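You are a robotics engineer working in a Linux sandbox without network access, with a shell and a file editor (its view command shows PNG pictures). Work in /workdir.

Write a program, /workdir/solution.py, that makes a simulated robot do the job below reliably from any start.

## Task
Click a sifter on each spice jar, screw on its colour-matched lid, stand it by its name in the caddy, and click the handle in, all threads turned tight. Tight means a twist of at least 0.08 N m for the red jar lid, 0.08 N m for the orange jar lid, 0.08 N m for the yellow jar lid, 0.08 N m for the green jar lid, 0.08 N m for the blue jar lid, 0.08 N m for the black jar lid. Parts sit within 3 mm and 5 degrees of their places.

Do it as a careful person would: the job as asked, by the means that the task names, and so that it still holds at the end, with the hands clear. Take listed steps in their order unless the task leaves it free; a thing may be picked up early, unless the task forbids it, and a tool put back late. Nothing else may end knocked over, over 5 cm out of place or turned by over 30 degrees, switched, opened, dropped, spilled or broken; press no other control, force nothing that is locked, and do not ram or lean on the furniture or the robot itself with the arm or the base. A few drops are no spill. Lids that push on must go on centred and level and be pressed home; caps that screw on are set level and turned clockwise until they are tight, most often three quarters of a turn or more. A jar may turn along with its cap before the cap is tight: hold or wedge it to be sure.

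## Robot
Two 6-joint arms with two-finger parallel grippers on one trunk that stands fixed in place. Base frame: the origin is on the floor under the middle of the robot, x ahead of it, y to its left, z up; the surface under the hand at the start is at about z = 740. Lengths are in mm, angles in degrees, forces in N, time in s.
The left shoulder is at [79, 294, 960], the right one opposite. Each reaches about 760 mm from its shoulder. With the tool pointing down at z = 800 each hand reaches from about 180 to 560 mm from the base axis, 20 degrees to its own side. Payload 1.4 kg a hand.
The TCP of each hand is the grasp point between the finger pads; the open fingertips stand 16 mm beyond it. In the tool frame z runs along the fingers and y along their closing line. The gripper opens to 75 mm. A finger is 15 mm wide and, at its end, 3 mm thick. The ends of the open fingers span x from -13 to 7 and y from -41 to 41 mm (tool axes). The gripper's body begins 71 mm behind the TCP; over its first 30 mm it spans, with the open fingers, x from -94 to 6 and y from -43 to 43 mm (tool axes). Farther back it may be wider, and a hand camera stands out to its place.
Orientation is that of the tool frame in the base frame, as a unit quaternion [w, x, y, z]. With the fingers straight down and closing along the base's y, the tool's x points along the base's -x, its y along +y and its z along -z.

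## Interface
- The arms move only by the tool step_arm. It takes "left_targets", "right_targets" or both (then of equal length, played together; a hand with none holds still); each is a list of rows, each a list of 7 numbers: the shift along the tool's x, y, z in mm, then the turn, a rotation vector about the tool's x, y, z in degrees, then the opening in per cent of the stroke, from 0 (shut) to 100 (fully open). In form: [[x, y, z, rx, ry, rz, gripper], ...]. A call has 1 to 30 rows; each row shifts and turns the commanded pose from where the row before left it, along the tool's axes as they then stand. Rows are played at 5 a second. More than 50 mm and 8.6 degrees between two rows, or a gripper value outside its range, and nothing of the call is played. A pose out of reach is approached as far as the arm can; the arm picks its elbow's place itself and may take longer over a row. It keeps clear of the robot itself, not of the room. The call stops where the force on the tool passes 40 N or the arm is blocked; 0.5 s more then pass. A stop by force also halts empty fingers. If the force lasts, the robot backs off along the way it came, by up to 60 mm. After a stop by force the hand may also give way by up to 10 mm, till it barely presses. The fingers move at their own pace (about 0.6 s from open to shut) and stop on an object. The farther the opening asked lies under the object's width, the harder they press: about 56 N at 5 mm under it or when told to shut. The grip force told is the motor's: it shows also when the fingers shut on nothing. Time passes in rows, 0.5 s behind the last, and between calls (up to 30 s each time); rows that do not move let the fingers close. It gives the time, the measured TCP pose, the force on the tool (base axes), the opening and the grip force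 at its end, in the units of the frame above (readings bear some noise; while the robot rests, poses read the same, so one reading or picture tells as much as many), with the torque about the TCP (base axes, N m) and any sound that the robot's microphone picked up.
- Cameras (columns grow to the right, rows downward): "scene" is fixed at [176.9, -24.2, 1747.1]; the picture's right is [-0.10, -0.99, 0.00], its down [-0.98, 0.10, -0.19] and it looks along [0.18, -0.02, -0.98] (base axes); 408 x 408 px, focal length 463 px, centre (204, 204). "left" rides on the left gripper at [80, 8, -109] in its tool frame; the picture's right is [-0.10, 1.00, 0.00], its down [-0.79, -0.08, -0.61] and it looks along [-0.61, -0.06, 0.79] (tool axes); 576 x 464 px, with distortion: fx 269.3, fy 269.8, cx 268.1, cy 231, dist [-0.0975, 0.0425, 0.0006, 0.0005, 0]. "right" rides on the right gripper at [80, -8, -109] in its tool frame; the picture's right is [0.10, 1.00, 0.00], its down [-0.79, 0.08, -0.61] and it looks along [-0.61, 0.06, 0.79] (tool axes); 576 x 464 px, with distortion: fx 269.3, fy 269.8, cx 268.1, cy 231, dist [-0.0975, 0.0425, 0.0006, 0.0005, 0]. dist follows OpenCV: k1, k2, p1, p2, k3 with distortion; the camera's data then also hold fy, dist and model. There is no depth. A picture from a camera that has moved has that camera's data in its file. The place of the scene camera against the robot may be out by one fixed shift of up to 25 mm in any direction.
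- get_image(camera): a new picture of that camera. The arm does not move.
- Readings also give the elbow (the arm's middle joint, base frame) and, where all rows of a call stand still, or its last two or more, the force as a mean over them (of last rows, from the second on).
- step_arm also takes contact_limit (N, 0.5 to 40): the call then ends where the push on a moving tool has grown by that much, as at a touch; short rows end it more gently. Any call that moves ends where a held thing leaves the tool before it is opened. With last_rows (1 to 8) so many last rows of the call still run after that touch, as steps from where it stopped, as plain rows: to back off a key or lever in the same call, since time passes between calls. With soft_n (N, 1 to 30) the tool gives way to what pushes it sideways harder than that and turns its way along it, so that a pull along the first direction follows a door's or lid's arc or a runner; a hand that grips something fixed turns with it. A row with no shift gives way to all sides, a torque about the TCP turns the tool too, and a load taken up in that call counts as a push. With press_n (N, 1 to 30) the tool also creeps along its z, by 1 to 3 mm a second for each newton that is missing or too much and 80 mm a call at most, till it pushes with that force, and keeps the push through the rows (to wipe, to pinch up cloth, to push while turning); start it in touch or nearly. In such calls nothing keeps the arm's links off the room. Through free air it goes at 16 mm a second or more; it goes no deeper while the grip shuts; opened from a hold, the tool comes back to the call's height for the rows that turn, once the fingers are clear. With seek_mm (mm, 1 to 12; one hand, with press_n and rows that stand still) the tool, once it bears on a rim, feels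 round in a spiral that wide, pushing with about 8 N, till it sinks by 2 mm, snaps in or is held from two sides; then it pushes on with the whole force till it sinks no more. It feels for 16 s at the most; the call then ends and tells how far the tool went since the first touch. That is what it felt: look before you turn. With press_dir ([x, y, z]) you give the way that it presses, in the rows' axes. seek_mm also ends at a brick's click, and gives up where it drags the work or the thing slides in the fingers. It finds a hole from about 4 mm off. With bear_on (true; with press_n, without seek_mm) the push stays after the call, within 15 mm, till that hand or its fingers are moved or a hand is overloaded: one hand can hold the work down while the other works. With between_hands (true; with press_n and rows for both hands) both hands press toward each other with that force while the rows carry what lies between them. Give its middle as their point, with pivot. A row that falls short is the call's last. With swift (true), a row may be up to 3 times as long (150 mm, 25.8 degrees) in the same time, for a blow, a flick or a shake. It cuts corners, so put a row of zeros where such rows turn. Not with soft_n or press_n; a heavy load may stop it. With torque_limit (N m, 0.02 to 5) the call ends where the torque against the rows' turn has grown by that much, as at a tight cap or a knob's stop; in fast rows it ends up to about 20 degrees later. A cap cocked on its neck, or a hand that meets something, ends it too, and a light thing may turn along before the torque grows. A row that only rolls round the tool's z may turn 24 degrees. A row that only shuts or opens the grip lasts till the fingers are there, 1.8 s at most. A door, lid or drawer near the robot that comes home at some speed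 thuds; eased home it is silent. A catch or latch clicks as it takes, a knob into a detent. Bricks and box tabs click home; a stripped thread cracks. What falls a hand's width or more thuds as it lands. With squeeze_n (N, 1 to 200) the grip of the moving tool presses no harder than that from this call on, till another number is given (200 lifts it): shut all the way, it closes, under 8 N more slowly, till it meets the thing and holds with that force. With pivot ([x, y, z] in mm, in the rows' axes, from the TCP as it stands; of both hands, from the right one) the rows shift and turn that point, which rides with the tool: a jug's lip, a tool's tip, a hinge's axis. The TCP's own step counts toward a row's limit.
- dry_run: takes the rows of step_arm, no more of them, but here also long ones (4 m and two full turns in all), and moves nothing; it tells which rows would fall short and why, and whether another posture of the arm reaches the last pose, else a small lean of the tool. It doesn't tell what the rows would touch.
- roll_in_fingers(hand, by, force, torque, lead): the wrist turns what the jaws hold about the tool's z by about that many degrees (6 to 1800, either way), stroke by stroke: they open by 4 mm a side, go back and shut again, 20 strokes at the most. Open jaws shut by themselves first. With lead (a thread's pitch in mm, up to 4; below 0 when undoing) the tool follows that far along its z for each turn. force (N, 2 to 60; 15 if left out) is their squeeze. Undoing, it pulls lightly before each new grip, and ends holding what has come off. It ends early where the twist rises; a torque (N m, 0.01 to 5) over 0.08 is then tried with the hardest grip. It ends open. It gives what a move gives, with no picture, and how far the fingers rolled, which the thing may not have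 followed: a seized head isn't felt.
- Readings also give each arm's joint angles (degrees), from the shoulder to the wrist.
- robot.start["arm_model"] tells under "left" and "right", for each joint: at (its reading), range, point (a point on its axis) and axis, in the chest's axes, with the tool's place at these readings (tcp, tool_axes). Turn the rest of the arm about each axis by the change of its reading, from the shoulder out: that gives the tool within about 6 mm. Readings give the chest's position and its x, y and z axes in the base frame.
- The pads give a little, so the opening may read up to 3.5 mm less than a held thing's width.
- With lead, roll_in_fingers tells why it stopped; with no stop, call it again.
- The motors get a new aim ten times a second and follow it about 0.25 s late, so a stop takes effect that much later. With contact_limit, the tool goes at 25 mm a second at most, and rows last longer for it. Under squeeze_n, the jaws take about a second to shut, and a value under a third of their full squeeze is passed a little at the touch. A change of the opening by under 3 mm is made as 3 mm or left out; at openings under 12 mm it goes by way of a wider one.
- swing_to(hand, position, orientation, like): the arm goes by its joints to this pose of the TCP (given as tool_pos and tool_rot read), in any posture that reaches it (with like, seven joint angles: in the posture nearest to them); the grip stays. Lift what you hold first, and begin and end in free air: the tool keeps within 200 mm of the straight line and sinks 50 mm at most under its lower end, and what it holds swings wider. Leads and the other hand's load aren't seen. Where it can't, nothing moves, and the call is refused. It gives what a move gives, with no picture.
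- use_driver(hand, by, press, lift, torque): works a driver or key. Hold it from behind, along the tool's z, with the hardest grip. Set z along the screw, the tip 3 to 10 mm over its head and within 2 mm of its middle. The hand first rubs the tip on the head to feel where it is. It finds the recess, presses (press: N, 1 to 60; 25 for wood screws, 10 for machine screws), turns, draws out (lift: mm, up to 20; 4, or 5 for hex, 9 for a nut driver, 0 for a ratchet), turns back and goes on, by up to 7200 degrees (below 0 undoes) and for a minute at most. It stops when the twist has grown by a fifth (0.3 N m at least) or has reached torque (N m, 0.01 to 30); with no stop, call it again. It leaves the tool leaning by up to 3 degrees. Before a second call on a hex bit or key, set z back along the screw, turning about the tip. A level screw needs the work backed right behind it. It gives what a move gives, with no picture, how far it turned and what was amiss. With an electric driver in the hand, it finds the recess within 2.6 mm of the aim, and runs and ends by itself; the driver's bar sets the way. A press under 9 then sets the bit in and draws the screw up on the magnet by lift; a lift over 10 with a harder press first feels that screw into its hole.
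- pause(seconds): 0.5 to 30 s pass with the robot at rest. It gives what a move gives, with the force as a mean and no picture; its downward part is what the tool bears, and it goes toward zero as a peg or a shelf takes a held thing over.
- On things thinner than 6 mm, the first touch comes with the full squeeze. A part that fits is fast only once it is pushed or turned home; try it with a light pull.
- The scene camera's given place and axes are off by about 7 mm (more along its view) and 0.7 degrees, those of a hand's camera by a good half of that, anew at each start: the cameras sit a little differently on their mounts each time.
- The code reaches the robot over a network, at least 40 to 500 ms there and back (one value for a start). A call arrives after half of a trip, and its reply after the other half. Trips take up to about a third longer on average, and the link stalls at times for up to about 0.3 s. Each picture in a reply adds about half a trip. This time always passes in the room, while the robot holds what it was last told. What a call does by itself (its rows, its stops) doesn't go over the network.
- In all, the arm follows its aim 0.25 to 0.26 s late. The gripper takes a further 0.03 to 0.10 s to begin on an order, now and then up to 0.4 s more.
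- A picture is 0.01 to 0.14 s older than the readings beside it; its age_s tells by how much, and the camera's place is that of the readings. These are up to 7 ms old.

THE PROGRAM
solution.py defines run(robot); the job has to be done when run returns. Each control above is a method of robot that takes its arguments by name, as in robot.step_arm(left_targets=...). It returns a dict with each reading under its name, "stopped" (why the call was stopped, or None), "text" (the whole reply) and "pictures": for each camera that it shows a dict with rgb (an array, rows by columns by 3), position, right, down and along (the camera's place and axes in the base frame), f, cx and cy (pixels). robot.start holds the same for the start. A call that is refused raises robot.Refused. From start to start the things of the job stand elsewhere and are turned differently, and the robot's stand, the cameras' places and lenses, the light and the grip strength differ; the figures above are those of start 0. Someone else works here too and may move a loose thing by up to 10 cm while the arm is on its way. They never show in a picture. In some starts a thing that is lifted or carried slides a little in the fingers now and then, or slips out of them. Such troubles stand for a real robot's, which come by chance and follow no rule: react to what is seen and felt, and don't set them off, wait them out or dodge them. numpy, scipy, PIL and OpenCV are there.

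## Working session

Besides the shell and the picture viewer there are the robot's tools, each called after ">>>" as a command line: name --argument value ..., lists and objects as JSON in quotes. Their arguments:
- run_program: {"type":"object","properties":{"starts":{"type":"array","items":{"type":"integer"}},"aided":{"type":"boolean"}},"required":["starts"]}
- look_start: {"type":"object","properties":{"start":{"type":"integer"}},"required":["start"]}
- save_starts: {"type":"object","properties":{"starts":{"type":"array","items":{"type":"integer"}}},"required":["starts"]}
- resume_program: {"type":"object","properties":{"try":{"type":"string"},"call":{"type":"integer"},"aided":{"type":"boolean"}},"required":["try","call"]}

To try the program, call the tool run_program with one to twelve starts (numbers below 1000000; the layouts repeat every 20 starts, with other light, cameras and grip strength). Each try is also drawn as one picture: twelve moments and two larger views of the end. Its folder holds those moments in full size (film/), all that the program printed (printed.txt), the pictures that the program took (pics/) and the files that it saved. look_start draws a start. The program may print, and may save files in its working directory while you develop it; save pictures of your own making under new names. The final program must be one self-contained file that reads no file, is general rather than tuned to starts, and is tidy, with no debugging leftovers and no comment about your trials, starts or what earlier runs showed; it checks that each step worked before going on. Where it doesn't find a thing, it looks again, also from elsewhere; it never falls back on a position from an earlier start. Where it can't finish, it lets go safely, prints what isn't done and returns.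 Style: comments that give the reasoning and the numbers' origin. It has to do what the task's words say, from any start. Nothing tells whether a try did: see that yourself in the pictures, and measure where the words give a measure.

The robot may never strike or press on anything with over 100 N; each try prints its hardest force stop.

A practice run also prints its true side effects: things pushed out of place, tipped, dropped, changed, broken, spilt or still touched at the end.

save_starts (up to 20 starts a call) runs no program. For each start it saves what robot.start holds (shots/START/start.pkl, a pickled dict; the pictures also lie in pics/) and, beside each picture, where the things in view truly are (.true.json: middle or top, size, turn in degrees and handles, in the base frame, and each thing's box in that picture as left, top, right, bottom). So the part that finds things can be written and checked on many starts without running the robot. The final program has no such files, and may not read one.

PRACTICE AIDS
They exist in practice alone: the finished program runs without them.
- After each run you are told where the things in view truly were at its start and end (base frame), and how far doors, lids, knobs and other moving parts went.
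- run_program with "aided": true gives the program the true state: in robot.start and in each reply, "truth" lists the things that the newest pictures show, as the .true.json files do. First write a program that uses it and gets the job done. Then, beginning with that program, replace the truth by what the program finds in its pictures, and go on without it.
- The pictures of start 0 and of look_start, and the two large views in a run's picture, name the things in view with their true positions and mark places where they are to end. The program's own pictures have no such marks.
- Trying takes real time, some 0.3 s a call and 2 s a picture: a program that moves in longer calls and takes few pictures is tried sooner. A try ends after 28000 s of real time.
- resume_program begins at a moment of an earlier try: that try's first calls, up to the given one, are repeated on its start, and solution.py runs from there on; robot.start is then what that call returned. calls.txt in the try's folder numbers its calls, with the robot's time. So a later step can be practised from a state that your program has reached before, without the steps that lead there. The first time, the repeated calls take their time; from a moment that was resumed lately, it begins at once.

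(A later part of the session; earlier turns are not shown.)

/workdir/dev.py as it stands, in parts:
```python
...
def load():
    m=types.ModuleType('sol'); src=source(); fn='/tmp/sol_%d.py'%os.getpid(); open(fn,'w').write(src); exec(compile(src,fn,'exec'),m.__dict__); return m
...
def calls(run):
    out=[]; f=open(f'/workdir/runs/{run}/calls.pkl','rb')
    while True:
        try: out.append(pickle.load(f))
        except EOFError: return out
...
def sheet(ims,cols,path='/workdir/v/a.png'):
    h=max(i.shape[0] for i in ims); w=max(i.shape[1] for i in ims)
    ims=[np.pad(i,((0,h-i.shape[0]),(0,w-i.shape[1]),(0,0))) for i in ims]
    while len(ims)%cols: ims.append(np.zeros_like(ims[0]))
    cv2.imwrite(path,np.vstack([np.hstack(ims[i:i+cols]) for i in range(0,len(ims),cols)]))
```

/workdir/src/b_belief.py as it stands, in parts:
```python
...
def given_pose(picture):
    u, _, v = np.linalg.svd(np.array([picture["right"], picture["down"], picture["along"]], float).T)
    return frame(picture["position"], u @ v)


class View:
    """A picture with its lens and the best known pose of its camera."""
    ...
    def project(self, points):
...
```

```bash
cd /workdir && cat src/c_arm.py src/d_measure.py
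```

```text
# --------------------------------------------------------------------------
# An arm: where its hand truly is, and how to get it somewhere
# --------------------------------------------------------------------------

class Setback(Exception):
    """A step did not work; the caller looks again and tries anew."""


STROKE = 75.0
PLAY = np.array([0.07, 0.04, 0.04, 0.06, 0.08, 0.08])       # degrees left unexplained, per joint
FRICTION = np.array([0.22, 0.60, 0.48, 0.33, 0.36, 0.40])   # degrees a joint rests short of its aim


class Arm:
    """The readings come from the motors. The true pose follows from them through a shifted,
    tilted foot, a zero error in each joint, sag under gravity and the gears' backlash."""

    def __init__(self, robot, hand, belief):
        self.robot, self.hand, self.belief = robot, hand, belief
        self.chain = Chain(hand)
        self.foot = belief.add([8, 6, 4, 0.6, 0.8, 0.01], [0, 0, 0, 0, -0.8, 0])
        self.zero = belief.add([0.5, 0.5, 0.5, 2.2, 2.2, 2.2])
        self.sag = belief.add([0, 0.02, 0.02, 0.08, 0.15, 0.15], [0, 0.04, 0.025, 0.26, 0.2, 0.2])
        self.backlash = belief.add([0.06] * 6, 0.13)
        self.play = belief.add(PLAY)
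        self.index = np.r_[self.foot, self.zero, self.sag, self.backlash, self.play]
        self.mount = belief.add([2.7] * 3 + [0.3] * 3)
        side = SIDE[hand]
        right, along = np.array([-0.0975 * side, 0.9952, 0]), np.array([-0.609, -0.0597 * side, 0.7909])
        self.camera_mount = given_pose({"position": [80, 8 * side, -109.4], "right": right,
                                        "down": np.cross(along, right), "along": along})
        self.reading_bias = np.zeros(3)
        self.trailing = np.zeros(6)     # -1 to 1: where each link lies in its backlash
        self.q = self.chain.solve(self.read_pose(robot.start))
        self.note(robot.start)
        self.note_picture(robot.start["pictures"][hand])
        self.aim = self.chain.tool(self.q)
        self.ahead = np.array([-FRICTION, FRICTION])    # aim less angle, moving down and up
        self.opening = 100.0
        self.held = None

    # ---- where it is

    def read_pose(self, reply):
        w, x, y, z = reply[self.hand + "_tool_rot"]
        sine = np.linalg.norm([x, y, z])
        turn = np.degrees(2 * np.arctan2(sine, w)) * np.array([x, y, z]) / max(sine, 1e-9)
        return frame(np.array(reply[self.hand + "_tool_pos"]) - self.reading_bias, turn)

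    def set_angles(self, q):
        if q is not None:
            moved = np.abs(q - self.q)
            self.trailing = np.clip(self.trailing - (q - self.q) * (moved > 0.1) / 0.15, -1, 1)
            self.belief.fade(self.play, np.exp(-moved / 2 - moved.max() / 40), PLAY)
            self.q = q
        self.load = self.chain.gravity(self.q)

    def note(self, reply):
        self.reply = reply
        self.width = reply[self.hand + "_grip_width"]
        self.force = np.array(reply.get(self.hand + "_mean force", reply[self.hand + "_ft_force"]))
        self.set_angles(self.chain.solve(self.read_pose(reply)))

    def note_picture(self, picture):
        """A picture's camera data give the read pose with more digits than the readings do."""
        pose = given_pose(picture) @ inverse(self.camera_mount)
        error = np.clip(self.read_pose(self.reply)[:3, 3] - pose[:3, 3], -1, 1)
        self.reading_bias = self.reading_bias + error * (0.3 if self.reading_bias.any() else 1)
        self.set_angles(self.chain.solve(pose))

    def joint_error(self, values, load, trailing):
        weighed = np.tanh(load / 0.1)       # 0.1 N m of weight takes up the backlash
        side = weighed + (1 - np.abs(weighed)) * trailing
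        return values[self.zero] + values[self.sag] * load + values[self.backlash] * side + values[self.play]

    def footing(self, values):
        step = values[self.foot]
        return frame(self.chain.foot + step[:3], step[3:]) @ frame(-self.chain.foot)

    def pose(self, values=None):
        values = self.belief.mean if values is None else values
        q = self.q + self.joint_error(values, self.load, self.trailing)
        return self.footing(values) @ self.chain.tool(q)

    def camera_in_hand(self, values=None):
        values = self.belief.mean if values is None else values
        return nudged(self.camera_mount, values[self.mount])

    def camera(self, values=None):
        return self.pose(values) @ self.camera_in_hand(values)

    def angles_for(self, pose, trailing=0.0, rough=False):
        """The readings at which the hand truly has this pose, or None."""
        values = self.belief.mean
        q = self.chain.solve(inverse(self.footing(values)) @ pose)
        if q is None:
            return None
        return q - self.joint_error(values, self.load if rough else self.chain.gravity(q), trailing)

    def pose_at(self, q):
        values = self.belief.mean
        return self.footing(values) @ self.chain.tool(q + self.joint_error(values, self.load, 0.0))

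    # ---- moving

    def play_aims(self, aims, rest=0, **options):
        """Send aims (read poses) as rows; returns the last reply."""
        rows, pose = [], self.aim
        for aim in aims:
            for point in line(pose, aim, 49, 8.5):
                step = inverse(pose) @ point
                rows.append([*step[:3, 3].tolist(), *rotvec(step[:3, :3]).tolist(), self.opening])
                pose = point
        rows += [[0.0] * 6 + [self.opening]] * rest
        for first in range(0, len(rows), 30):
            reply = self.robot.step_arm(**{self.hand + "_targets": rows[first:first + 30]}, **options)
            self.note(reply)
            if reply["stopped"]:
                pose = self.chain.tool(self.q)      # a stop leaves the aim where the hand is
                break
        self.aim = pose
        return reply

    def follow_angles(self, path, rest=0, learn=True, **options):
        """Run through joint angles, aiming ahead of each moving joint by its friction."""
        aim = self.chain.solve(self.aim)
        ahead = np.zeros(6) if aim is None else aim - self.q
        start, anchor, way, aims = self.q, self.q.copy(), np.zeros(6), []
        for q in path:
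            moving = np.abs(q - anchor) > 0.04
            way = np.where(moving, np.sign(q - anchor), way)
            ahead = np.where(moving, np.where(way > 0, self.ahead[1], self.ahead[0]), ahead)
            anchor = np.where(moving, q, anchor)
            aims.append(self.chain.tool(anchor + ahead))
        reply = self.play_aims(aims, rest, **options)
        if learn and not reply["stopped"]:
            self.learn_friction(way, anchor + ahead - self.q, np.abs(self.q - start))
        return reply

    def learn_friction(self, way, ahead, moved):
        for joint in np.flatnonzero(way):
            row = int(way[joint] > 0)
            change = np.clip(ahead[joint] - self.ahead[row, joint], -0.5, 0.5)
            # After a long, fast move a joint coasts on, which says little about friction.
            self.ahead[row, joint] += change * (0.8 if moved[joint] < 4 else 0.2)

    def follow(self, poses, **options):
        path, last, trailing = [], self.q, self.trailing
        for pose in poses:
            q = self.angles_for(pose, trailing)
            if slack(q) < 0.5:
                raise Setback(f"out of the {self.hand} arm's reach")
            trailing = np.clip(trailing - (q - last) / 0.3, -1, 1)
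            last = self.angles_for(pose, trailing)
            path.append(last)
        return self.follow_angles(path, **options)

    def slide(self, goal, mm=25.0, degrees=7.0, **options):
        """A straight move, by mm a row."""
        return self.follow(line(self.pose(), goal, mm, degrees), **options)

    def settle(self, goal, mm=0.4, tries=4, point=(0, 0, 0)):
        """Correct the hand until this point of it is within mm of where goal puts it."""
        for _ in range(tries):
            pose = self.pose()
            if (np.linalg.norm(carry(pose, point) - carry(goal, point)) < mm
                    and np.linalg.norm(twist(pose, goal)[3:]) < mm + 0.2):
                return True
            self.slide(goal, mm=4, rest=1)
        return False

    def grip(self, width, **options):
        self.opening = float(np.clip(100 * width / STROKE, 0, 100))
        return self.play_aims([], rest=1, **options)


# --------------------------------------------------------------------------
# The things' shapes, as measured in close pictures (mm, from the underside)
# --------------------------------------------------------------------------

SIFTER_R, SIFTER_H = 19.0, 9.0
LID_R, LID_H = 23.0, 22.0
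JAR_R, JAR_H = 22.5, 80.0
CADDY_SIZE = np.array([204.0, 160.0, 30.0])
WELL_R = 23.3
WELLS = {"green": (-66, 36), "blue": (0, 36), "black": (66, 36),
         "red": (-66, -36), "orange": (0, -36), "yellow": (66, -36)}
LABEL_Y, LABEL_SIZE = 69.0, np.array([52.0, 15.0])
LEG_X = 33.0
STAND_SIZE = np.array([96.0, 50.0, 20.0])

DARKER, EITHER, BRIGHTER = -1, 0, 1     # the inside of an outline against its outside


def arc(radius, z, count, middle=0.0, half=np.pi, centre=(0, 0), inside=EITHER):
    """Part of a level circle: points, the way out of the outline, and its contrast."""
    angles = middle + half * ((np.arange(count) + 0.5) * 2 / count - 1)
    out = np.c_[np.cos(angles), np.sin(angles), np.zeros(count)]
    return out * radius + [*centre, z], out, np.cross(UP, out), inside


def segment(start, end, out, count, inside=EITHER):
    start, end = np.asarray(start, float), np.asarray(end, float)
    share = (np.arange(count)[:, None] + 0.5) / count
    way = (end - start) / np.linalg.norm(end - start)
    return start + share * (end - start), np.tile(out, (count, 1)), np.tile(way, (count, 1)), inside


def flanks(eye, start, end, radius, count):
    """The two sides of a rod, as seen from eye."""
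    start, end = np.asarray(start, float), np.asarray(end, float)
    axis = (end - start) / np.linalg.norm(end - start)
    sight = eye - start - axis * ((eye - start) @ axis)
    distance = np.linalg.norm(sight)
    if distance < 1.5 * radius:
        return []
    sight, near = sight / distance, radius / distance
    outs = [near * sight + side * np.sqrt(1 - near ** 2) * np.cross(axis, sight) for side in (-1, 1)]
    sides = [segment(start + radius * out, end + radius * out, out, count) for out in outs]
    return [(*(np.vstack([a, b]) for a, b in zip(sides[0][:3], sides[1][:3])), EITHER)]


def rectangle(size, z, centre=(0, 0), count=5):
    corners = np.array([[1, 1], [-1, 1], [-1, -1], [1, -1], [1, 1]]) * size[:2] / 2 + centre
    sides = [segment([*(0.9 * a + 0.1 * b), z], [*(0.1 * a + 0.9 * b), z], out, count)
             for a, b, out in zip(corners, corners[1:], ([0, 1, 0], [-1, 0, 0], [0, -1, 0], [1, 0, 0]))]
    return (*(np.vstack([side[i] for side in sides]) for i in range(3)), EITHER)


def outlines(thing, eye):
    """The edges that a thing shows toward eye (given in its own frame)."""
    toward, distance = np.arctan2(eye[1], eye[0]), np.hypot(eye[0], eye[1])
    near = np.arccos(min(1.0, LID_R / max(distance, 1.0)))      # half the side that faces the eye

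    def sifter(z):
        return [arc(18.8, z, 32, inside=BRIGHTER), arc(1.7, z, 8, inside=DARKER)]

    def lid(z):
        found = [arc(22.6, z - 0.2, 28, toward + np.pi, np.pi - near)]
        if near > 0.6:
            found += [arc(22.6, z - LID_H, 14, toward, 0.8 * near)]
        return found + flanks(eye, [0, 0, z - LID_H + 2], [0, 0, z - 2], 22.8, 4)

    if thing.kind == "sifter":
        return sifter(SIFTER_H)
    if thing.kind == "lid":
        return lid(LID_H)
    if thing.kind == "jar":
        found = flanks(eye, [0, 0, 8], [0, 0, 48], 22.3, 8)
        if near > 1.0:
            found += [arc(22.4, 50.5, 14, toward, 0.7 * near)]
        if thing.top == "lid":
            return found + lid(CAPPED_H)
        if thing.top == "sifter":
            return found + sifter(SIFTED_H)
        return found + [arc(14.0, JAR_H, 28, inside=DARKER),
                        arc(16.7, JAR_H, 16, toward + np.pi, np.pi - near)]
    if thing.kind == "caddy":
        z = CADDY_SIZE[2]
        found = [rectangle(CADDY_SIZE, z, count=10)]
        for x, y in WELLS.values():
            found += [arc(WELL_R, z, 20, centre=(x, y), inside=DARKER),
                      rectangle(LABEL_SIZE, z, (x, np.sign(y) * LABEL_Y), 3)]
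        return found + [arc(4.5, z, 8, centre=(x, 0), inside=DARKER) for x in (-LEG_X, LEG_X)]
    if thing.kind == "stand":
        return [rectangle(STAND_SIZE, STAND_SIZE[2], count=8)]
    found = flanks(eye, [-19, 0, GRIP_Z], [19, 0, GRIP_Z], GRIP_R, 8)
    for x in (-LEG_X, LEG_X):
        found += flanks(eye, [x, 0, 4], [x, 0, GRIP_Z - 14], LEG_R, 20)
    return found


SIFTED_H, CAPPED_H = 81.5, 84.0
GRIP_Z, GRIP_R, LEG_R = 133.0, 7.5, 3.8


def height_of(thing):
    if thing.kind == "jar":
        return {None: JAR_H, "sifter": SIFTED_H, "lid": CAPPED_H}[thing.top]
    return {"sifter": SIFTER_H, "lid": LID_H, "caddy": CADDY_SIZE[2], "stand": STAND_SIZE[2],
            "handle": GRIP_Z + GRIP_R}[thing.kind]


def behind_drum(eye, points, radius, height):
    """Which points an upright cylinder on the origin hides from eye."""
    sight = eye - points
    a = (sight[:, :2] ** 2).sum(1) + 1e-9
    b = (sight[:, :2] * points[:, :2]).sum(1)
    root = b * b - a * ((points[:, :2] ** 2).sum(1) - radius ** 2)
    span = np.sqrt(np.maximum(root, 0))
    enter, leave = np.maximum((-b - span) / a, 0), (-b + span) / a
    return (root > 0) & (leave > enter) & (enter < 1) & (points[:, 2] + enter * sight[:, 2] < height)


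def behind_box(eye, points, size):
    with np.errstate(divide="ignore", invalid="ignore"):
        low = (size * [-0.5, -0.5, 0] - points) / (eye - points)
        high = (size * [0.5, 0.5, 1] - points) / (eye - points)
    return np.maximum(np.minimum(low, high).max(1), 0) < np.minimum(np.maximum(low, high).min(1), 1)


def hides(thing, eye, points):
    back = inverse(thing.pose())
    eye, points = carry(back, eye), carry(back, points)
    if thing.kind in ("caddy", "stand"):
        return behind_box(eye, points, CADDY_SIZE if thing.kind == "caddy" else STAND_SIZE)
    if thing.kind == "handle":
        return np.zeros(len(points), bool)
    return behind_drum(eye, points, SIFTER_R + 1 if thing.kind == "sifter" else LID_R + 1, height_of(thing))


# --------------------------------------------------------------------------
# Measuring: fit the outlines to a picture's edges and update the belief
# --------------------------------------------------------------------------

class Trace:
    """The visible outline points of one thing in one view."""

    def __init__(self, view, thing, others):
        self.thing = thing
        pose = thing.pose()
        parts = outlines(thing, carry(inverse(pose), view.eye))
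        local, out, way = (np.vstack([part[i] for part in parts]) for i in range(3))
        part = np.concatenate([np.full(len(p[0]), i) for i, p in enumerate(parts)])
        inside = np.concatenate([np.full(len(p[0]), p[3]) for p in parts])
        points = carry(pose, local)
        pixels = view.project(points)
        tangent = view.project(carry(pose, local + 0.1 * way)) - pixels
        normal = tangent[:, ::-1] * [1, -1] / (np.linalg.norm(tangent, axis=1, keepdims=True) + 1e-9)
        normal *= np.sign(((view.project(carry(pose, local + 0.1 * out)) - pixels) * normal).sum(1))[:, None]
        keep = view.shows(pixels) & ((points - view.eye) @ view.pose[:3, 2] > 30)
        for other in others:
            if other is not thing and keep.any():
                keep &= ~hides(other, view.eye, points)
        self.share = keep.mean()
        self.local, self.normal, self.part, self.inside = local[keep], normal[keep], part[keep], inside[keep]

    def __len__(self):
        return len(self.local)

    def points(self):
        return carry(self.thing.pose(), self.local)

    def contrast(self, view, pixels, step, image=None):
        """Colour step across the outline, were it at these pixels (any leading axes)."""
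        change = view.sample(pixels - step * self.normal, image) - view.sample(pixels + step * self.normal, image)
        return np.linalg.norm(change, axis=-1) * (change.sum(-1) * self.inside >= 0)

    def edges(self, view, reach):
        """Offsets along the normals to the best edge within reach pixels, and which are sound."""
        pixels = view.project(self.points())
        offsets = np.arange(-reach - 0.5, reach + 0.6, 0.5)
        profile = self.contrast(view, pixels + offsets[:, None, None] * self.normal, 0.5)
        peaks = (profile[1:-1] >= profile[2:]) & (profile[1:-1] > profile[:-2])
        merit = peaks * profile[1:-1] * np.exp(-0.5 * (offsets[1:-1, None] / reach) ** 2)
        best, each = merit.argmax(0) + 1, np.arange(len(self))
        low, top, high = (profile[best + i, each] for i in (-1, 0, 1))
        offset = offsets[best] + 0.25 * (low - high) / np.minimum(low - 2 * top + high, -1e-6)
        # Grain and wood figure stay under some 8 grey levels a pixel.
        return offset, (merit.max(0) > 0) & (top > 9)


class Survey:
    """Fits things to one view. camera_of gives the camera's pose from the belief's values."""

    def __init__(self, belief, view, camera_of, camera_index, things):
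        self.belief, self.view, self.things = belief, view, things
        self.camera_of, self.camera_index = camera_of, camera_index
        self.support = {}       # thing: share of its visible outline that lies on an edge
        self.visible = {}       # thing: share of its outline that is in sight

    def traces(self, things):
        self.view.pose = self.camera_of(self.belief.mean)
        traces = [Trace(self.view, thing, self.things) for thing in things]
        return [trace for trace in traces if len(trace) >= 12]

    def pixel_slopes(self, trace, camera_slopes):
        """How the trace's pixels move with each of the belief's values: points x 2 x values."""
        points, thing = trace.points(), trace.thing
        pixels = self.view.project(points)
        push = np.stack([self.view.project(points + 0.01 * axis) - pixels for axis in np.eye(3)], -1) / 0.01

        def by_twist(centre):
            return np.concatenate([push, np.radians(np.cross((points - centre)[:, None], push))], -1)

        return (by_twist(thing.at) @ self.belief.slopes(thing.pose, thing.depends_on)
                - by_twist(self.view.eye) @ camera_slopes)

    def search(self, traces, together):
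        """Try the three ways in which the belief leaves these outlines most freedom, on a grid
        over three deviations, and return the change of the values that fits the picture best."""
        camera_slopes = self.belief.slopes(self.camera_of, self.camera_index)
        slopes = [self.pixel_slopes(trace, camera_slopes)[::together] for trace in traces]
        flat = np.vstack([s.reshape(-1, s.shape[-1]) for s in slopes])
        gain = self.belief.cov @ flat.T
        power, ways = np.linalg.eigh(flat @ gain)
        power, ways = np.maximum(power[::-1][:3], 1e-9), ways[:, ::-1][:, :3]
        spread = np.sqrt(2 * power / len(flat))         # pixels, root mean square
        if spread[0] < 0.6:
            return np.zeros(len(self.belief.mean))
        pitch = max(1.0, (spread.prod() / 25) ** (1 / 3), spread[0] / 10)
        axes = [np.arange(-np.ceil(3 * s / pitch), np.ceil(3 * s / pitch) + 1) * pitch / s
                if s > 0.4 * pitch else [0.0] for s in spread]
        grid = np.array([g for g in itertools.product(*axes) if np.linalg.norm(g) < 3.6])
        changes = gain @ ways / np.sqrt(power)
        image = cv2.GaussianBlur(self.view.smooth, (0, 0), 0.5 * pitch)
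        merit = np.zeros(len(grid))
        for trace, slope in zip(traces, slopes):
            trace.local, trace.normal, trace.inside = (
                a[::together] for a in (trace.local, trace.normal, trace.inside))
            pixels = self.view.project(trace.points()) + np.einsum("pav,gv->gpa", slope @ changes, grid)
            contrast = trace.contrast(self.view, pixels, 0.7 * pitch, image) * self.view.shows(pixels)
            merit += np.sqrt(np.minimum(contrast, 70)).sum(1)
        return changes @ grid[np.argmax(merit * (1 - 0.005 * (grid ** 2).sum(1)))]

    def refine(self, things, prior, reach):
        """One Gauss-Newton step; returns the information that the edges give."""
        count = len(prior)
        information, pull = np.zeros((count, count)), np.zeros(count)
        traces = self.traces(things)
        camera_slopes = self.belief.slopes(self.camera_of, self.camera_index)
        for trace in traces:
            offset, sound = trace.edges(self.view, reach)
            self.support[trace.thing] = np.mean(sound & (np.abs(offset) < 0.9))
            self.visible[trace.thing] = trace.share
            if sound.mean() < 0.4 or (reach <= 2 and self.support[trace.thing] < 0.4):
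                continue
            slopes = np.einsum("pav,pa->pv", self.pixel_slopes(trace, camera_slopes), trace.normal)
            # Edges are good to 0.3 px each; glare swells or shrinks a whole outline by
            # about as much, and shading shifts it by half of that.
            noise = np.diag(0.3 ** 2 * (1 + (offset / (0.3 * reach)) ** 2) ** 2 + 1e6 * ~sound)
            noise += (trace.part[:, None] == trace.part) * (0.3 ** 2 + 0.15 ** 2 * trace.normal @ trace.normal.T)
            weighted = np.linalg.solve(noise, slopes).T
            information += weighted @ slopes
            pull += weighted @ (offset * sound + slopes @ (self.belief.mean - prior))
        cov = self.belief.cov
        self.belief.mean = prior + np.linalg.solve(np.eye(count) + cov @ information, cov @ pull)
        return information

    def run(self):
        belief = self.belief
        prior, prior_cov = belief.mean.copy(), belief.cov
        things = [trace.thing for trace in self.traces(self.things)]
        standing = self.traces([thing for thing in things if thing.holder is None])
        if standing:
            belief.mean = prior + self.search(standing, 3)
            # With the camera now about right, each thing may still be off by itself.
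            own = np.zeros(len(prior), bool)
            for thing in things:
                own[thing.index] = True
            belief.cov = prior_cov * np.outer(own, own)
        for thing in things:
            for trace in self.traces([thing]):
                belief.mean[thing.index] += self.search([trace], 1)[thing.index]
        belief.cov = prior_cov
        for reach in (4, 3, 2, 2):
            information = self.refine(things, prior, reach)
        cov = np.linalg.solve(np.eye(len(prior)) + prior_cov @ information, prior_cov)
        belief.cov = (cov + cov.T) / 2
        self.view.pose = self.camera_of(belief.mean)
        return self

    def sees(self, thing):
        return self.support.get(thing, 0) >= 0.5

    def misses(self, thing):
        return self.visible.get(thing, 0) > 0.5 and self.support[thing] < 0.4
```

```bash
cd /workdir && cat dev.py exp.py e2.py rp.py cl.py solution.py
```

```text
"""development helpers: build, record, replay, draw"""
import glob, pickle, json, os, sys, time, types
import numpy as np, cv2
np.set_printoptions(precision=2,suppress=True,linewidth=200)
def source(): return ''.join(open(f).read() for f in sorted(glob.glob('/workdir/src/*.py')))
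def load():
    m=types.ModuleType('sol'); src=source(); fn='/tmp/sol_%d.py'%os.getpid(); open(fn,'w').write(src); exec(compile(src,fn,'exec'),m.__dict__); return m
def strip(r):
    r=dict(r); r['pictures']={c:{k:v for k,v in p.items() if k!='rgb'} for c,p in r.get('pictures',{}).items()}; return r
class Recorder:
    def __init__(s,robot):
        s._r=robot; s.Refused=robot.Refused; s.start=robot.start; s.n=0; s.f=open('calls.pkl','wb'); pickle.dump(('start',{},strip(robot.start)),s.f); s.truth=robot.start.get('truth')
    def __getattr__(s,name):
        def call(**kw):
            s.n+=1
            try: r=getattr(s._r,name)(**kw)
            except s.Refused as e:
                pickle.dump((name,kw,{'refused':str(e)}),s.f); s.f.flush(); raise
            pickle.dump((name,kw,strip(r)),s.f); s.f.flush(); s.truth=r.get('truth') or s.truth; return r
        return call
def calls(run):
    out=[]; f=open(f'/workdir/runs/{run}/calls.pkl','rb')
    while True:
        try: out.append(pickle.load(f))
        except EOFError: return out
def pic_files(run):
    fs=sorted(glob.glob(f'/workdir/runs/{run}/pics/*.png'),key=lambda f:int(os.path.basename(f).split('_')[0])); return [f for f in fs if not os.path.basename(f).startswith('000_')]
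def with_rgb(run,k,r):
    r=dict(r); r['pictures']={c:dict(p,rgb=cv2.imread(f'/workdir/runs/{run}/pics/000_{c}.png' if k<0 else pic_files(run)[k])[:,:,::-1].copy()) for c,p in r['pictures'].items()}; return r
class End(BaseException): pass
class Replay:
    class Refused(Exception): pass
    def __init__(s,run,stop=10**9):
        s.run=run; s.c=calls(run); s.n=0; s.stop=stop; s.k=-1; s.start=with_rgb(run,-1,s.c[0][2]); s.truth=s.start.get('truth')
    def __getattr__(s,name):
        def call(**kw):
            s.n+=1
            if s.n>=min(len(s.c),s.stop) or s.c[s.n][0]!=name: raise End(s.n)
            r=s.c[s.n][2]
            if 'refused' in r: raise s.Refused(r['refused'])
            s.truth=r.get('truth') or s.truth
            s.k+=name=='get_image'
            return with_rgb(s.run,s.k,r)
        return call
def draw(S,survey,k=2):
    v=survey.view; im=v.rgb[:,:,::-1].copy(); cs,_=cv2.findContours(v.hidden,cv2.RETR_LIST,cv2.CHAIN_APPROX_SIMPLE); cv2.drawContours(im,cs,-1,(255,0,255),1)
    im=cv2.resize(im,None,fx=k,fy=k,interpolation=cv2.INTER_CUBIC)
    for t in [S.Trace(v,th,survey.things) for th in survey.things if th.rough is not None]:
        if len(t)<12: continue
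        o,ok=t.edges(v,2); px=v.project(t.points())
        for p,g in zip(px,ok&(abs(o)<.9)): cv2.circle(im,tuple(int(x) for x in ((p+.5)*k-.5)*16),16,(0,255,0) if g else (0,0,255),-1,cv2.LINE_AA,4)
        cv2.putText(im,'%.2f'%survey.support.get(t.thing,0),tuple(int(x) for x in px.mean(0)*k),0,.2*k,(255,0,0),1,cv2.LINE_AA)
    return im
def sheet(ims,cols,path='/workdir/v/a.png'):
    h=max(i.shape[0] for i in ims); w=max(i.shape[1] for i in ims)
    ims=[np.pad(i,((0,h-i.shape[0]),(0,w-i.shape[1]),(0,0))) for i in ims]
    while len(ims)%cols: ims.append(np.zeros_like(ims[0]))
    cv2.imwrite(path,np.vstack([np.hstack(ims[i:i+cols]) for i in range(0,len(ims),cols)]))
"""aided scaffold for mechanical experiments"""
from dev import *
S=load(); globals().update({k:v for k,v in S.__dict__.items() if not k.startswith('__')})
COL=dict(paprika='red',cayenne='orange',curry='yellow',thyme='green',garlic='blue',pepper='black')
class X:
    def __init__(s,robot):
        s.robot=robot; s.b=Belief(); s.arms={h:Arm(robot,h,s.b) for h in SIDE}; s.things=[]; s.tr={}; s.f=open('log.txt','w') if isinstance(robot,Recorder) else sys.stdout; s.surveys=[]
        for i,t in enumerate(robot.start['truth']):
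            n=t['name'].split(); k=n[-1]; th=Thing(s.b,k,COL.get(n[0]) if k=='jar' else n[0] if k=='lid' else None)
            th.stand(*t['centre'][:2],t['yaw'] if k=='caddy' else 0,0.4); s.things.append(th); s.tr[th]=i
        s.L,s.R=s.arms['left'],s.arms['right']
    def log(s,*a): print(f'[{s.robot.n}]',*a,file=s.f,flush=True)
    def get(s,kind,colour=None): return [t for t in s.things if t.kind==kind and t.colour==colour]
    def truth(s,th):
        t=s.robot.truth[s.tr[th]]; return t['name'],t['centre'],t['yaw'],t['tilt'],t['foot_top_z']
    def look(s,a):
        p=s.robot.get_image(camera=a.hand)['pictures'][a.hand]; a.note_picture(p); v=View(p,a.camera()); w=a.width/2
        for sd in (-1,1): v.hide(carry(a.pose(),[[x,sd*(w+y),z] for x,y,z in ((6,0,17),(-10,0,17),(6,4,17),(-10,4,17),(4,0,-60),(4,26,-45),(-60,0,-60),(-60,26,-45))]),3)
        v.hide(carry(a.pose(),[[x,y,z] for x in (-94,8) for y in (-45,45) for z in (-60,-130)]),3)
        before=a.camera(); t=time.time(); sv=Survey(s.b,v,a.camera,np.r_[a.index,a.mount],[t for t in s.things if t.rough is not None]).run(); s.surveys.append((s.robot.n,sv))
        s.log('look',a.hand,'jump',twist(before,a.camera()),'sup',np.array(list(sv.support.values())).round(1),'%.1fs'%(time.time()-t))
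        if getattr(s,'ims',None) is not None: s.ims.append(draw(S,sv))
        return sv
    def swing(s,a,goal):
        q=a.angles_for(goal); n=int(max(3,np.ceil(abs(q-a.q).max()/5))); u=(1-np.cos(np.pi*np.arange(1,n+1)/n))/2
        r=a.follow_angles([a.q+(q-a.q)*k for k in u])
        if r['stopped']: s.log('STOP',r['stopped'])
    def err(s,a,goal): return twist(goal,a.pose())
    def calibrate(s,a):
        sd=SIDE[a.hand]
        for p,pit,roll,lean in (((380,60,960),0,0,0),((330,0,930),15,50,10),((430,90,930),25,-45,-10),((300,120,920),-5,-20,15)):
            p=np.array(p,float)*[1,sd,1]; g=pointing(p,bearing(p-a.chain.foot),pit)@frame(turn=[lean,0,0])@frame(turn=[0,0,roll*sd])
            s.swing(a,g); s.look(a)
    def park(s,a): s.swing(a,pointing([200,480*SIDE[a.hand],1000],50*SIDE[a.hand]))
from exp import *
def main(robot):
    x=X(robot); main.x=x; x.ims=None if isinstance(robot,Recorder) else []
    x.park(x.R); x.calibrate(x.L); a=x.L; x.park(a); x.calibrate(x.R); b=x.R; x.gp=[]
    x.swing(b,pointing([300,-40,850],0,0,0))
    x.swing(a,pointing([290,130,1000],-90,15))
    for roll in (0,45,90,-45,-70):
        x.swing(b,pointing([300,-40,850],0,0,roll)); sv=x.look(a); x.gp.append((sv.view,b.pose(),roll))
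    x.swing(b,pointing([300,-40,850],0,0,0)); x.park(a)
    x.swing(b,pointing([330,-60,880],40,0,0))
    for j in (0,1,2,3,4):
        base=b.chain.solve(b.aim); q0=b.q.copy(); out=[]
        for d in list(np.arange(.2,1.41,.15))+list(np.arange(1.0,-.6,-.15)):
            b.play_aims([b.chain.tool(base+np.eye(6)[j]*d)],rest=0); out.append((d,(b.q-q0)[j]))
        x.log('J',j+1,'start',(base-q0)[j].round(2),' '.join('%.2f>%.2f'%o for o in out))
import sys,importlib,io,contextlib
from dev import *
m=importlib.import_module(sys.argv[1])
try:
    with contextlib.redirect_stdout(open('/tmp/replay.txt','w')): m.main(Replay(sys.argv[2]))
except End as e: print('end',e)
x=m.main.x; sel=eval(sys.argv[3]); print([n for n,_ in x.surveys])
sheet([x.ims[i] for i in sel],2)
import sys
from dev import *
STD=('clock','tool_pos','tool_rot','ft_force','mean force','torque:','grip_','joint angles','elbow:','chest','joints allow','taken')
def extra(r): return ' | '.join(l for l in r.get('text','').split('\n') if not (any(k in l[:32] for k in STD)))+r.get('refused','')
if __name__=='__main__':
    C=calls(sys.argv[1]); a,b=(int(sys.argv[2]),int(sys.argv[3])) if len(sys.argv)>2 else (0,10**9)
    for i,(n,kw,r) in enumerate(C):
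        if not a<=i<=b: continue
        e=extra(r); h='left' if 'left_targets' in kw or kw.get('hand')=='left' else 'right'
        if len(sys.argv)>2 and 'clock' in r: print(i,n[:5],h[0],len(kw.get(h+'_targets',[])),{k:v for k,v in kw.items() if 'targets' not in k and k!='hand'},r['clock'],r[h+'_tool_pos'],'F',r[h+'_ft_force'],'T',r[h+'_torque'],'w',r[h+'_grip_width'],e)
        elif e: print(i,n,h,e)
import sys; sys.path.insert(0,'/workdir')
import e2, dev
def run(robot): e2.main(dev.Recorder(robot))
```

View /workdir/start0/pics/000_scene.png

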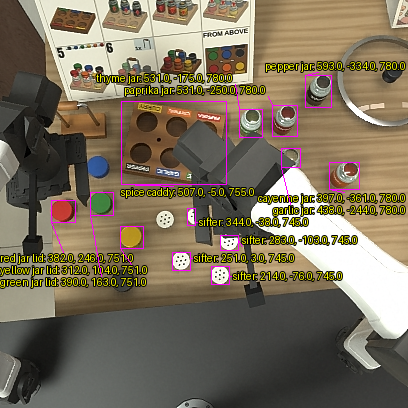

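```bash
cd /workdir && python cl.py 006_start0 | head; python - <<'E'
import dev
C=dev.calls('006_start0')
for t in C[0][2]['truth']: print(t['name'],t['centre'],t['yaw'])
for n,kw,r in C:
    if 'out of reach' in r.get('text',''): print({k:v for k,v in r.items() if k not in ('truth','pictures','text')}); break
E
ls runs
```

```text
25 step_arm right right hand out of reach, approached as far as the arm can: row 7 (row 7: joint 6 at its end (1 is at the shoulder); short by 0.0 mm and 3.0 degrees)
27 step_arm right right hand out of reach, approached as far as the arm can: row 20 (row 20: the arm would meet the other arm; short by 2.0 mm and 4.0 degrees)
29 step_arm right right hand out of reach, approached as far as the arm can: row 2 (row 2: the arm would meet the other arm; short by 4.0 mm and 5.0 degrees)
spice caddy [507.0, -5.0, 755.0] 75.0
paprika jar [531.0, -250.0, 780.0] -115.0
cayenne jar [397.0, -361.0, 780.0] -12.0
curry jar [343.0, -175.0, 780.0] 26.0
thyme jar [531.0, -175.0, 780.0] -115.0
garlic jar [438.0, -244.0, 780.0] -80.0
pepper jar [593.0, -334.0, 780.0] -76.0
sifter [343.0, -101.0, 745.0] -4.0
red jar lid [382.0, 246.0, 751.0] 167.0
sifter [283.0, -103.0, 745.0] -78.0
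orange jar lid [492.0, 251.0, 751.0] 24.0
sifter [214.0, -76.0, 745.0] -71.0
yellow jar lid [312.0, 104.0, 751.0] 27.0
sifter [344.0, -38.0, 745.0] -86.0
green jar lid [390.0, 163.0, 751.0] 0.0
sifter [251.0, 3.0, 745.0] -86.0
{'stopped': None, 'clock': 58.2, 'left_tool_pos': [292.4, 122.3, 1002.9], 'left_tool_rot': [0.112, 0.714, 0.685, -0.092], 'left_ft_force': [0.0, 0.6, -0.3], 'left_torque': [0.01, -0.01, 0.03], 'left_grip_width': 74.9, 'left_grip_force': 0.1, 'left_joint angles': [37.2, -0.1, 0.0, 98.6, 70.4, 77.6, -54.0], 'left_elbow': [76.0, 288.1, 1224.2], 'right_tool_pos': [295.8, -32.9, 852.2], 'right_tool_rot': [-0.008, 0.611, 0.791, 0.011], 'right_ft_force': [0.9, 1.7, -0.7], 'right_torque': [-0.01, -0.01, 0.04], 'right_grip_width': 74.9, 'right_grip_force': 0.2, 'right_joint angles': [41.7, 19.1, 0.0, 112.6, 47.2, 88.8, 117.1], 'right_elbow': [138.9, -229.0, 1208.9], 'right hand out of reach, approached as far as the arm can': 'row 7 (row 7: joint 6 at its end (1 is at the shoulder); short by 0.0 mm and 3.0 degrees)', "right joints allow a turn about the tool's z of": [0.0, -120.0], 'chest position': [-0.2, -0.1, 960.0], 'chest axes': [[1.0, 0.0, 0.0], [0.0, 1.0, 0.0], [0.0, 0.0, 1.0]]}
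002_start1
003_start0
004_start0
004_start11
005_start0
006_start0
```

```bash
cd /workdir && python - <<'E'
import dev,cv2,numpy as np
ims=[]
for s,h in ((0,'right'),(3,'left'),(7,'right'),(12,'left')):
    import glob
    f=glob.glob(f'shots/{s}/pics/*{h}.png')[0]
    im=cv2.imread(f)[170:464,90:450]
    ims.append(cv2.resize(im,None,fx=2,fy=2,interpolation=cv2.INTER_CUBIC))
dev.sheet(ims,2)
E
```

```text
(no output)
```

View /workdir/v/a.png

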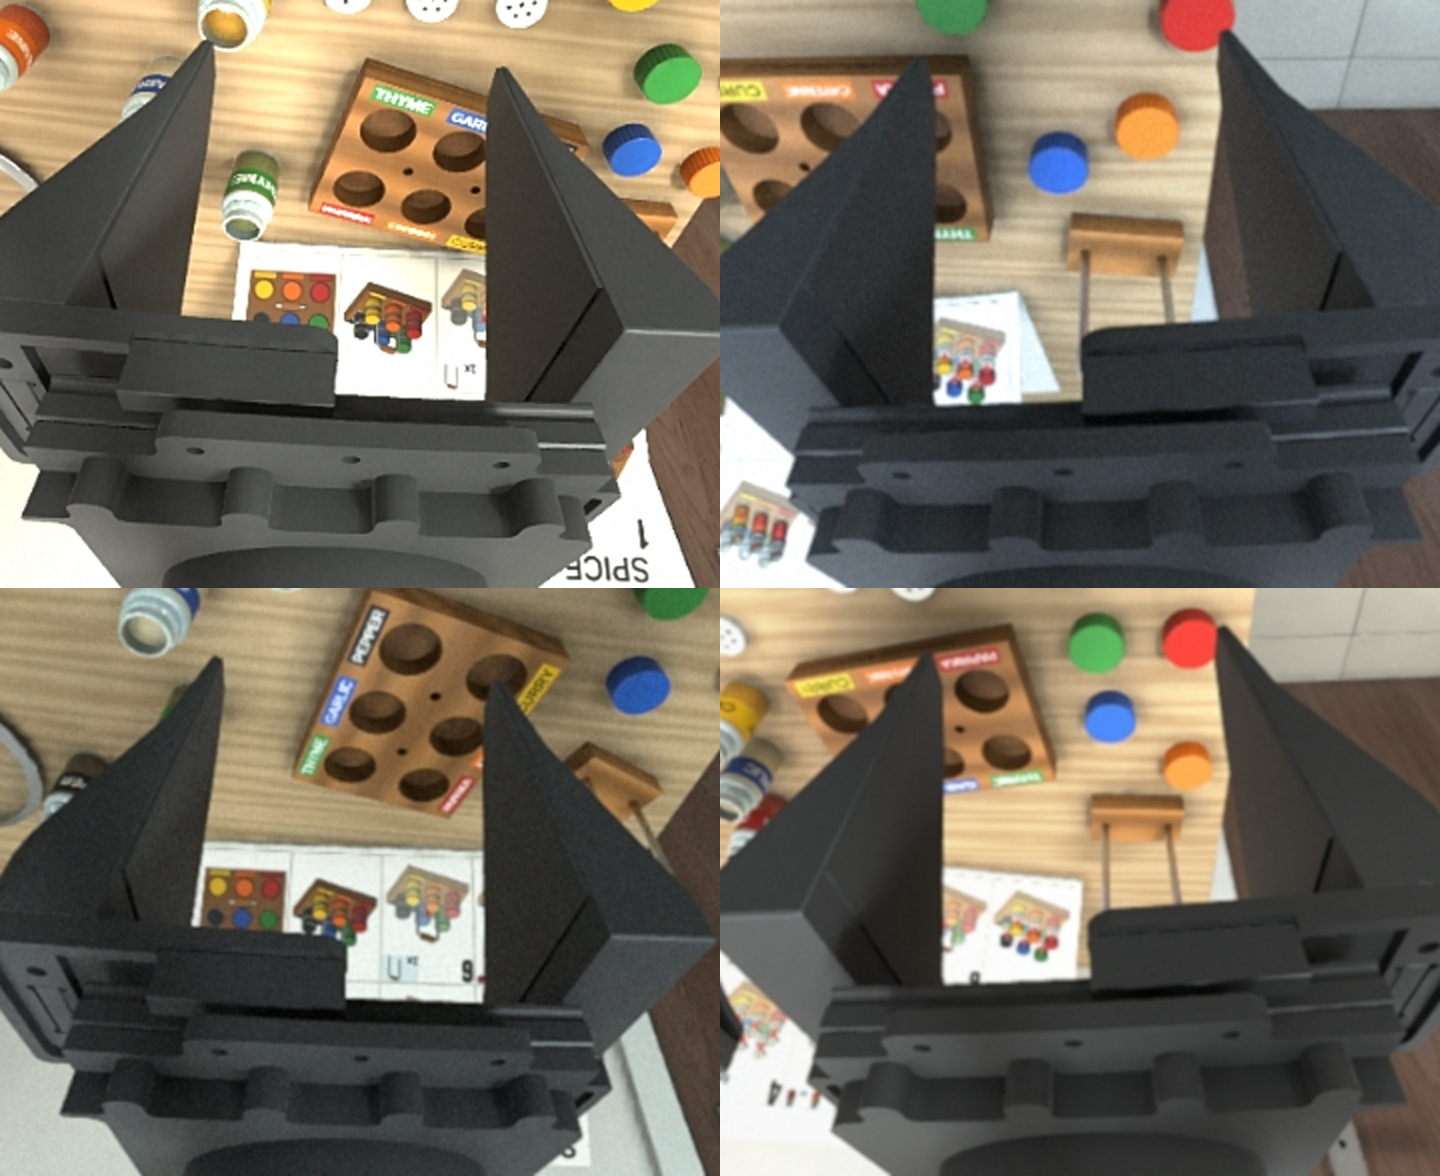

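```bash
cd /workdir && cat > fing.py <<'E'
from dev import *
S=load(); globals().update({k:v for k,v in S.__dict__.items() if not k.startswith('__')})
from scipy.optimize import least_squares
def mount(hand):
    side=SIDE[hand]; right, along = np.array([-0.0975 * side, 0.9952, 0]), np.array([-0.609, -0.0597 * side, 0.7909])
    return given_pose({"position": [80, 8 * side, -109.4], "right": right,"down": np.cross(along, right), "along": along})
V=[]
for s in range(20):
    st=pickle.load(open(f'shots/{s}/start.pkl','rb'))
    for h in SIDE: V.append((s,h,View(st['pictures'][h],mount(h)),st[h+'_grip_width']))
if __name__=='__main__':
    # back-project silhouettes of a few pictures on the planes y=+-w and x=6
    ims=[]
    for k in (1,6,15,24):
        s,h,v,w=V[k]; im=cv2.resize(v.rgb[:,:,::-1],None,fx=3,fy=3,interpolation=cv2.INTER_CUBIC)
        for sd in (-1,1):
            for P in ([(6,37.5,17),(-4,37.5,17),(-30,37.5,-10),(-65,37.5,-25),(-90,37.5,-45)],[(6,37.5,17),(6,40.5,17),(6,46.5,-3),(6,62.5,-50),(6,37.5,-50),(6,37.5,17)]):
                px=v.project(np.array(P)*[1,sd,1]); cv2.polylines(im,[((px+.5)*3-.5).astype(np.int32)],False,(0,255,0),1)
        ims.append(im[510:1150,270:1350])
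    sheet(ims,2)
E
python fing.py
```

```text
(no output)
```

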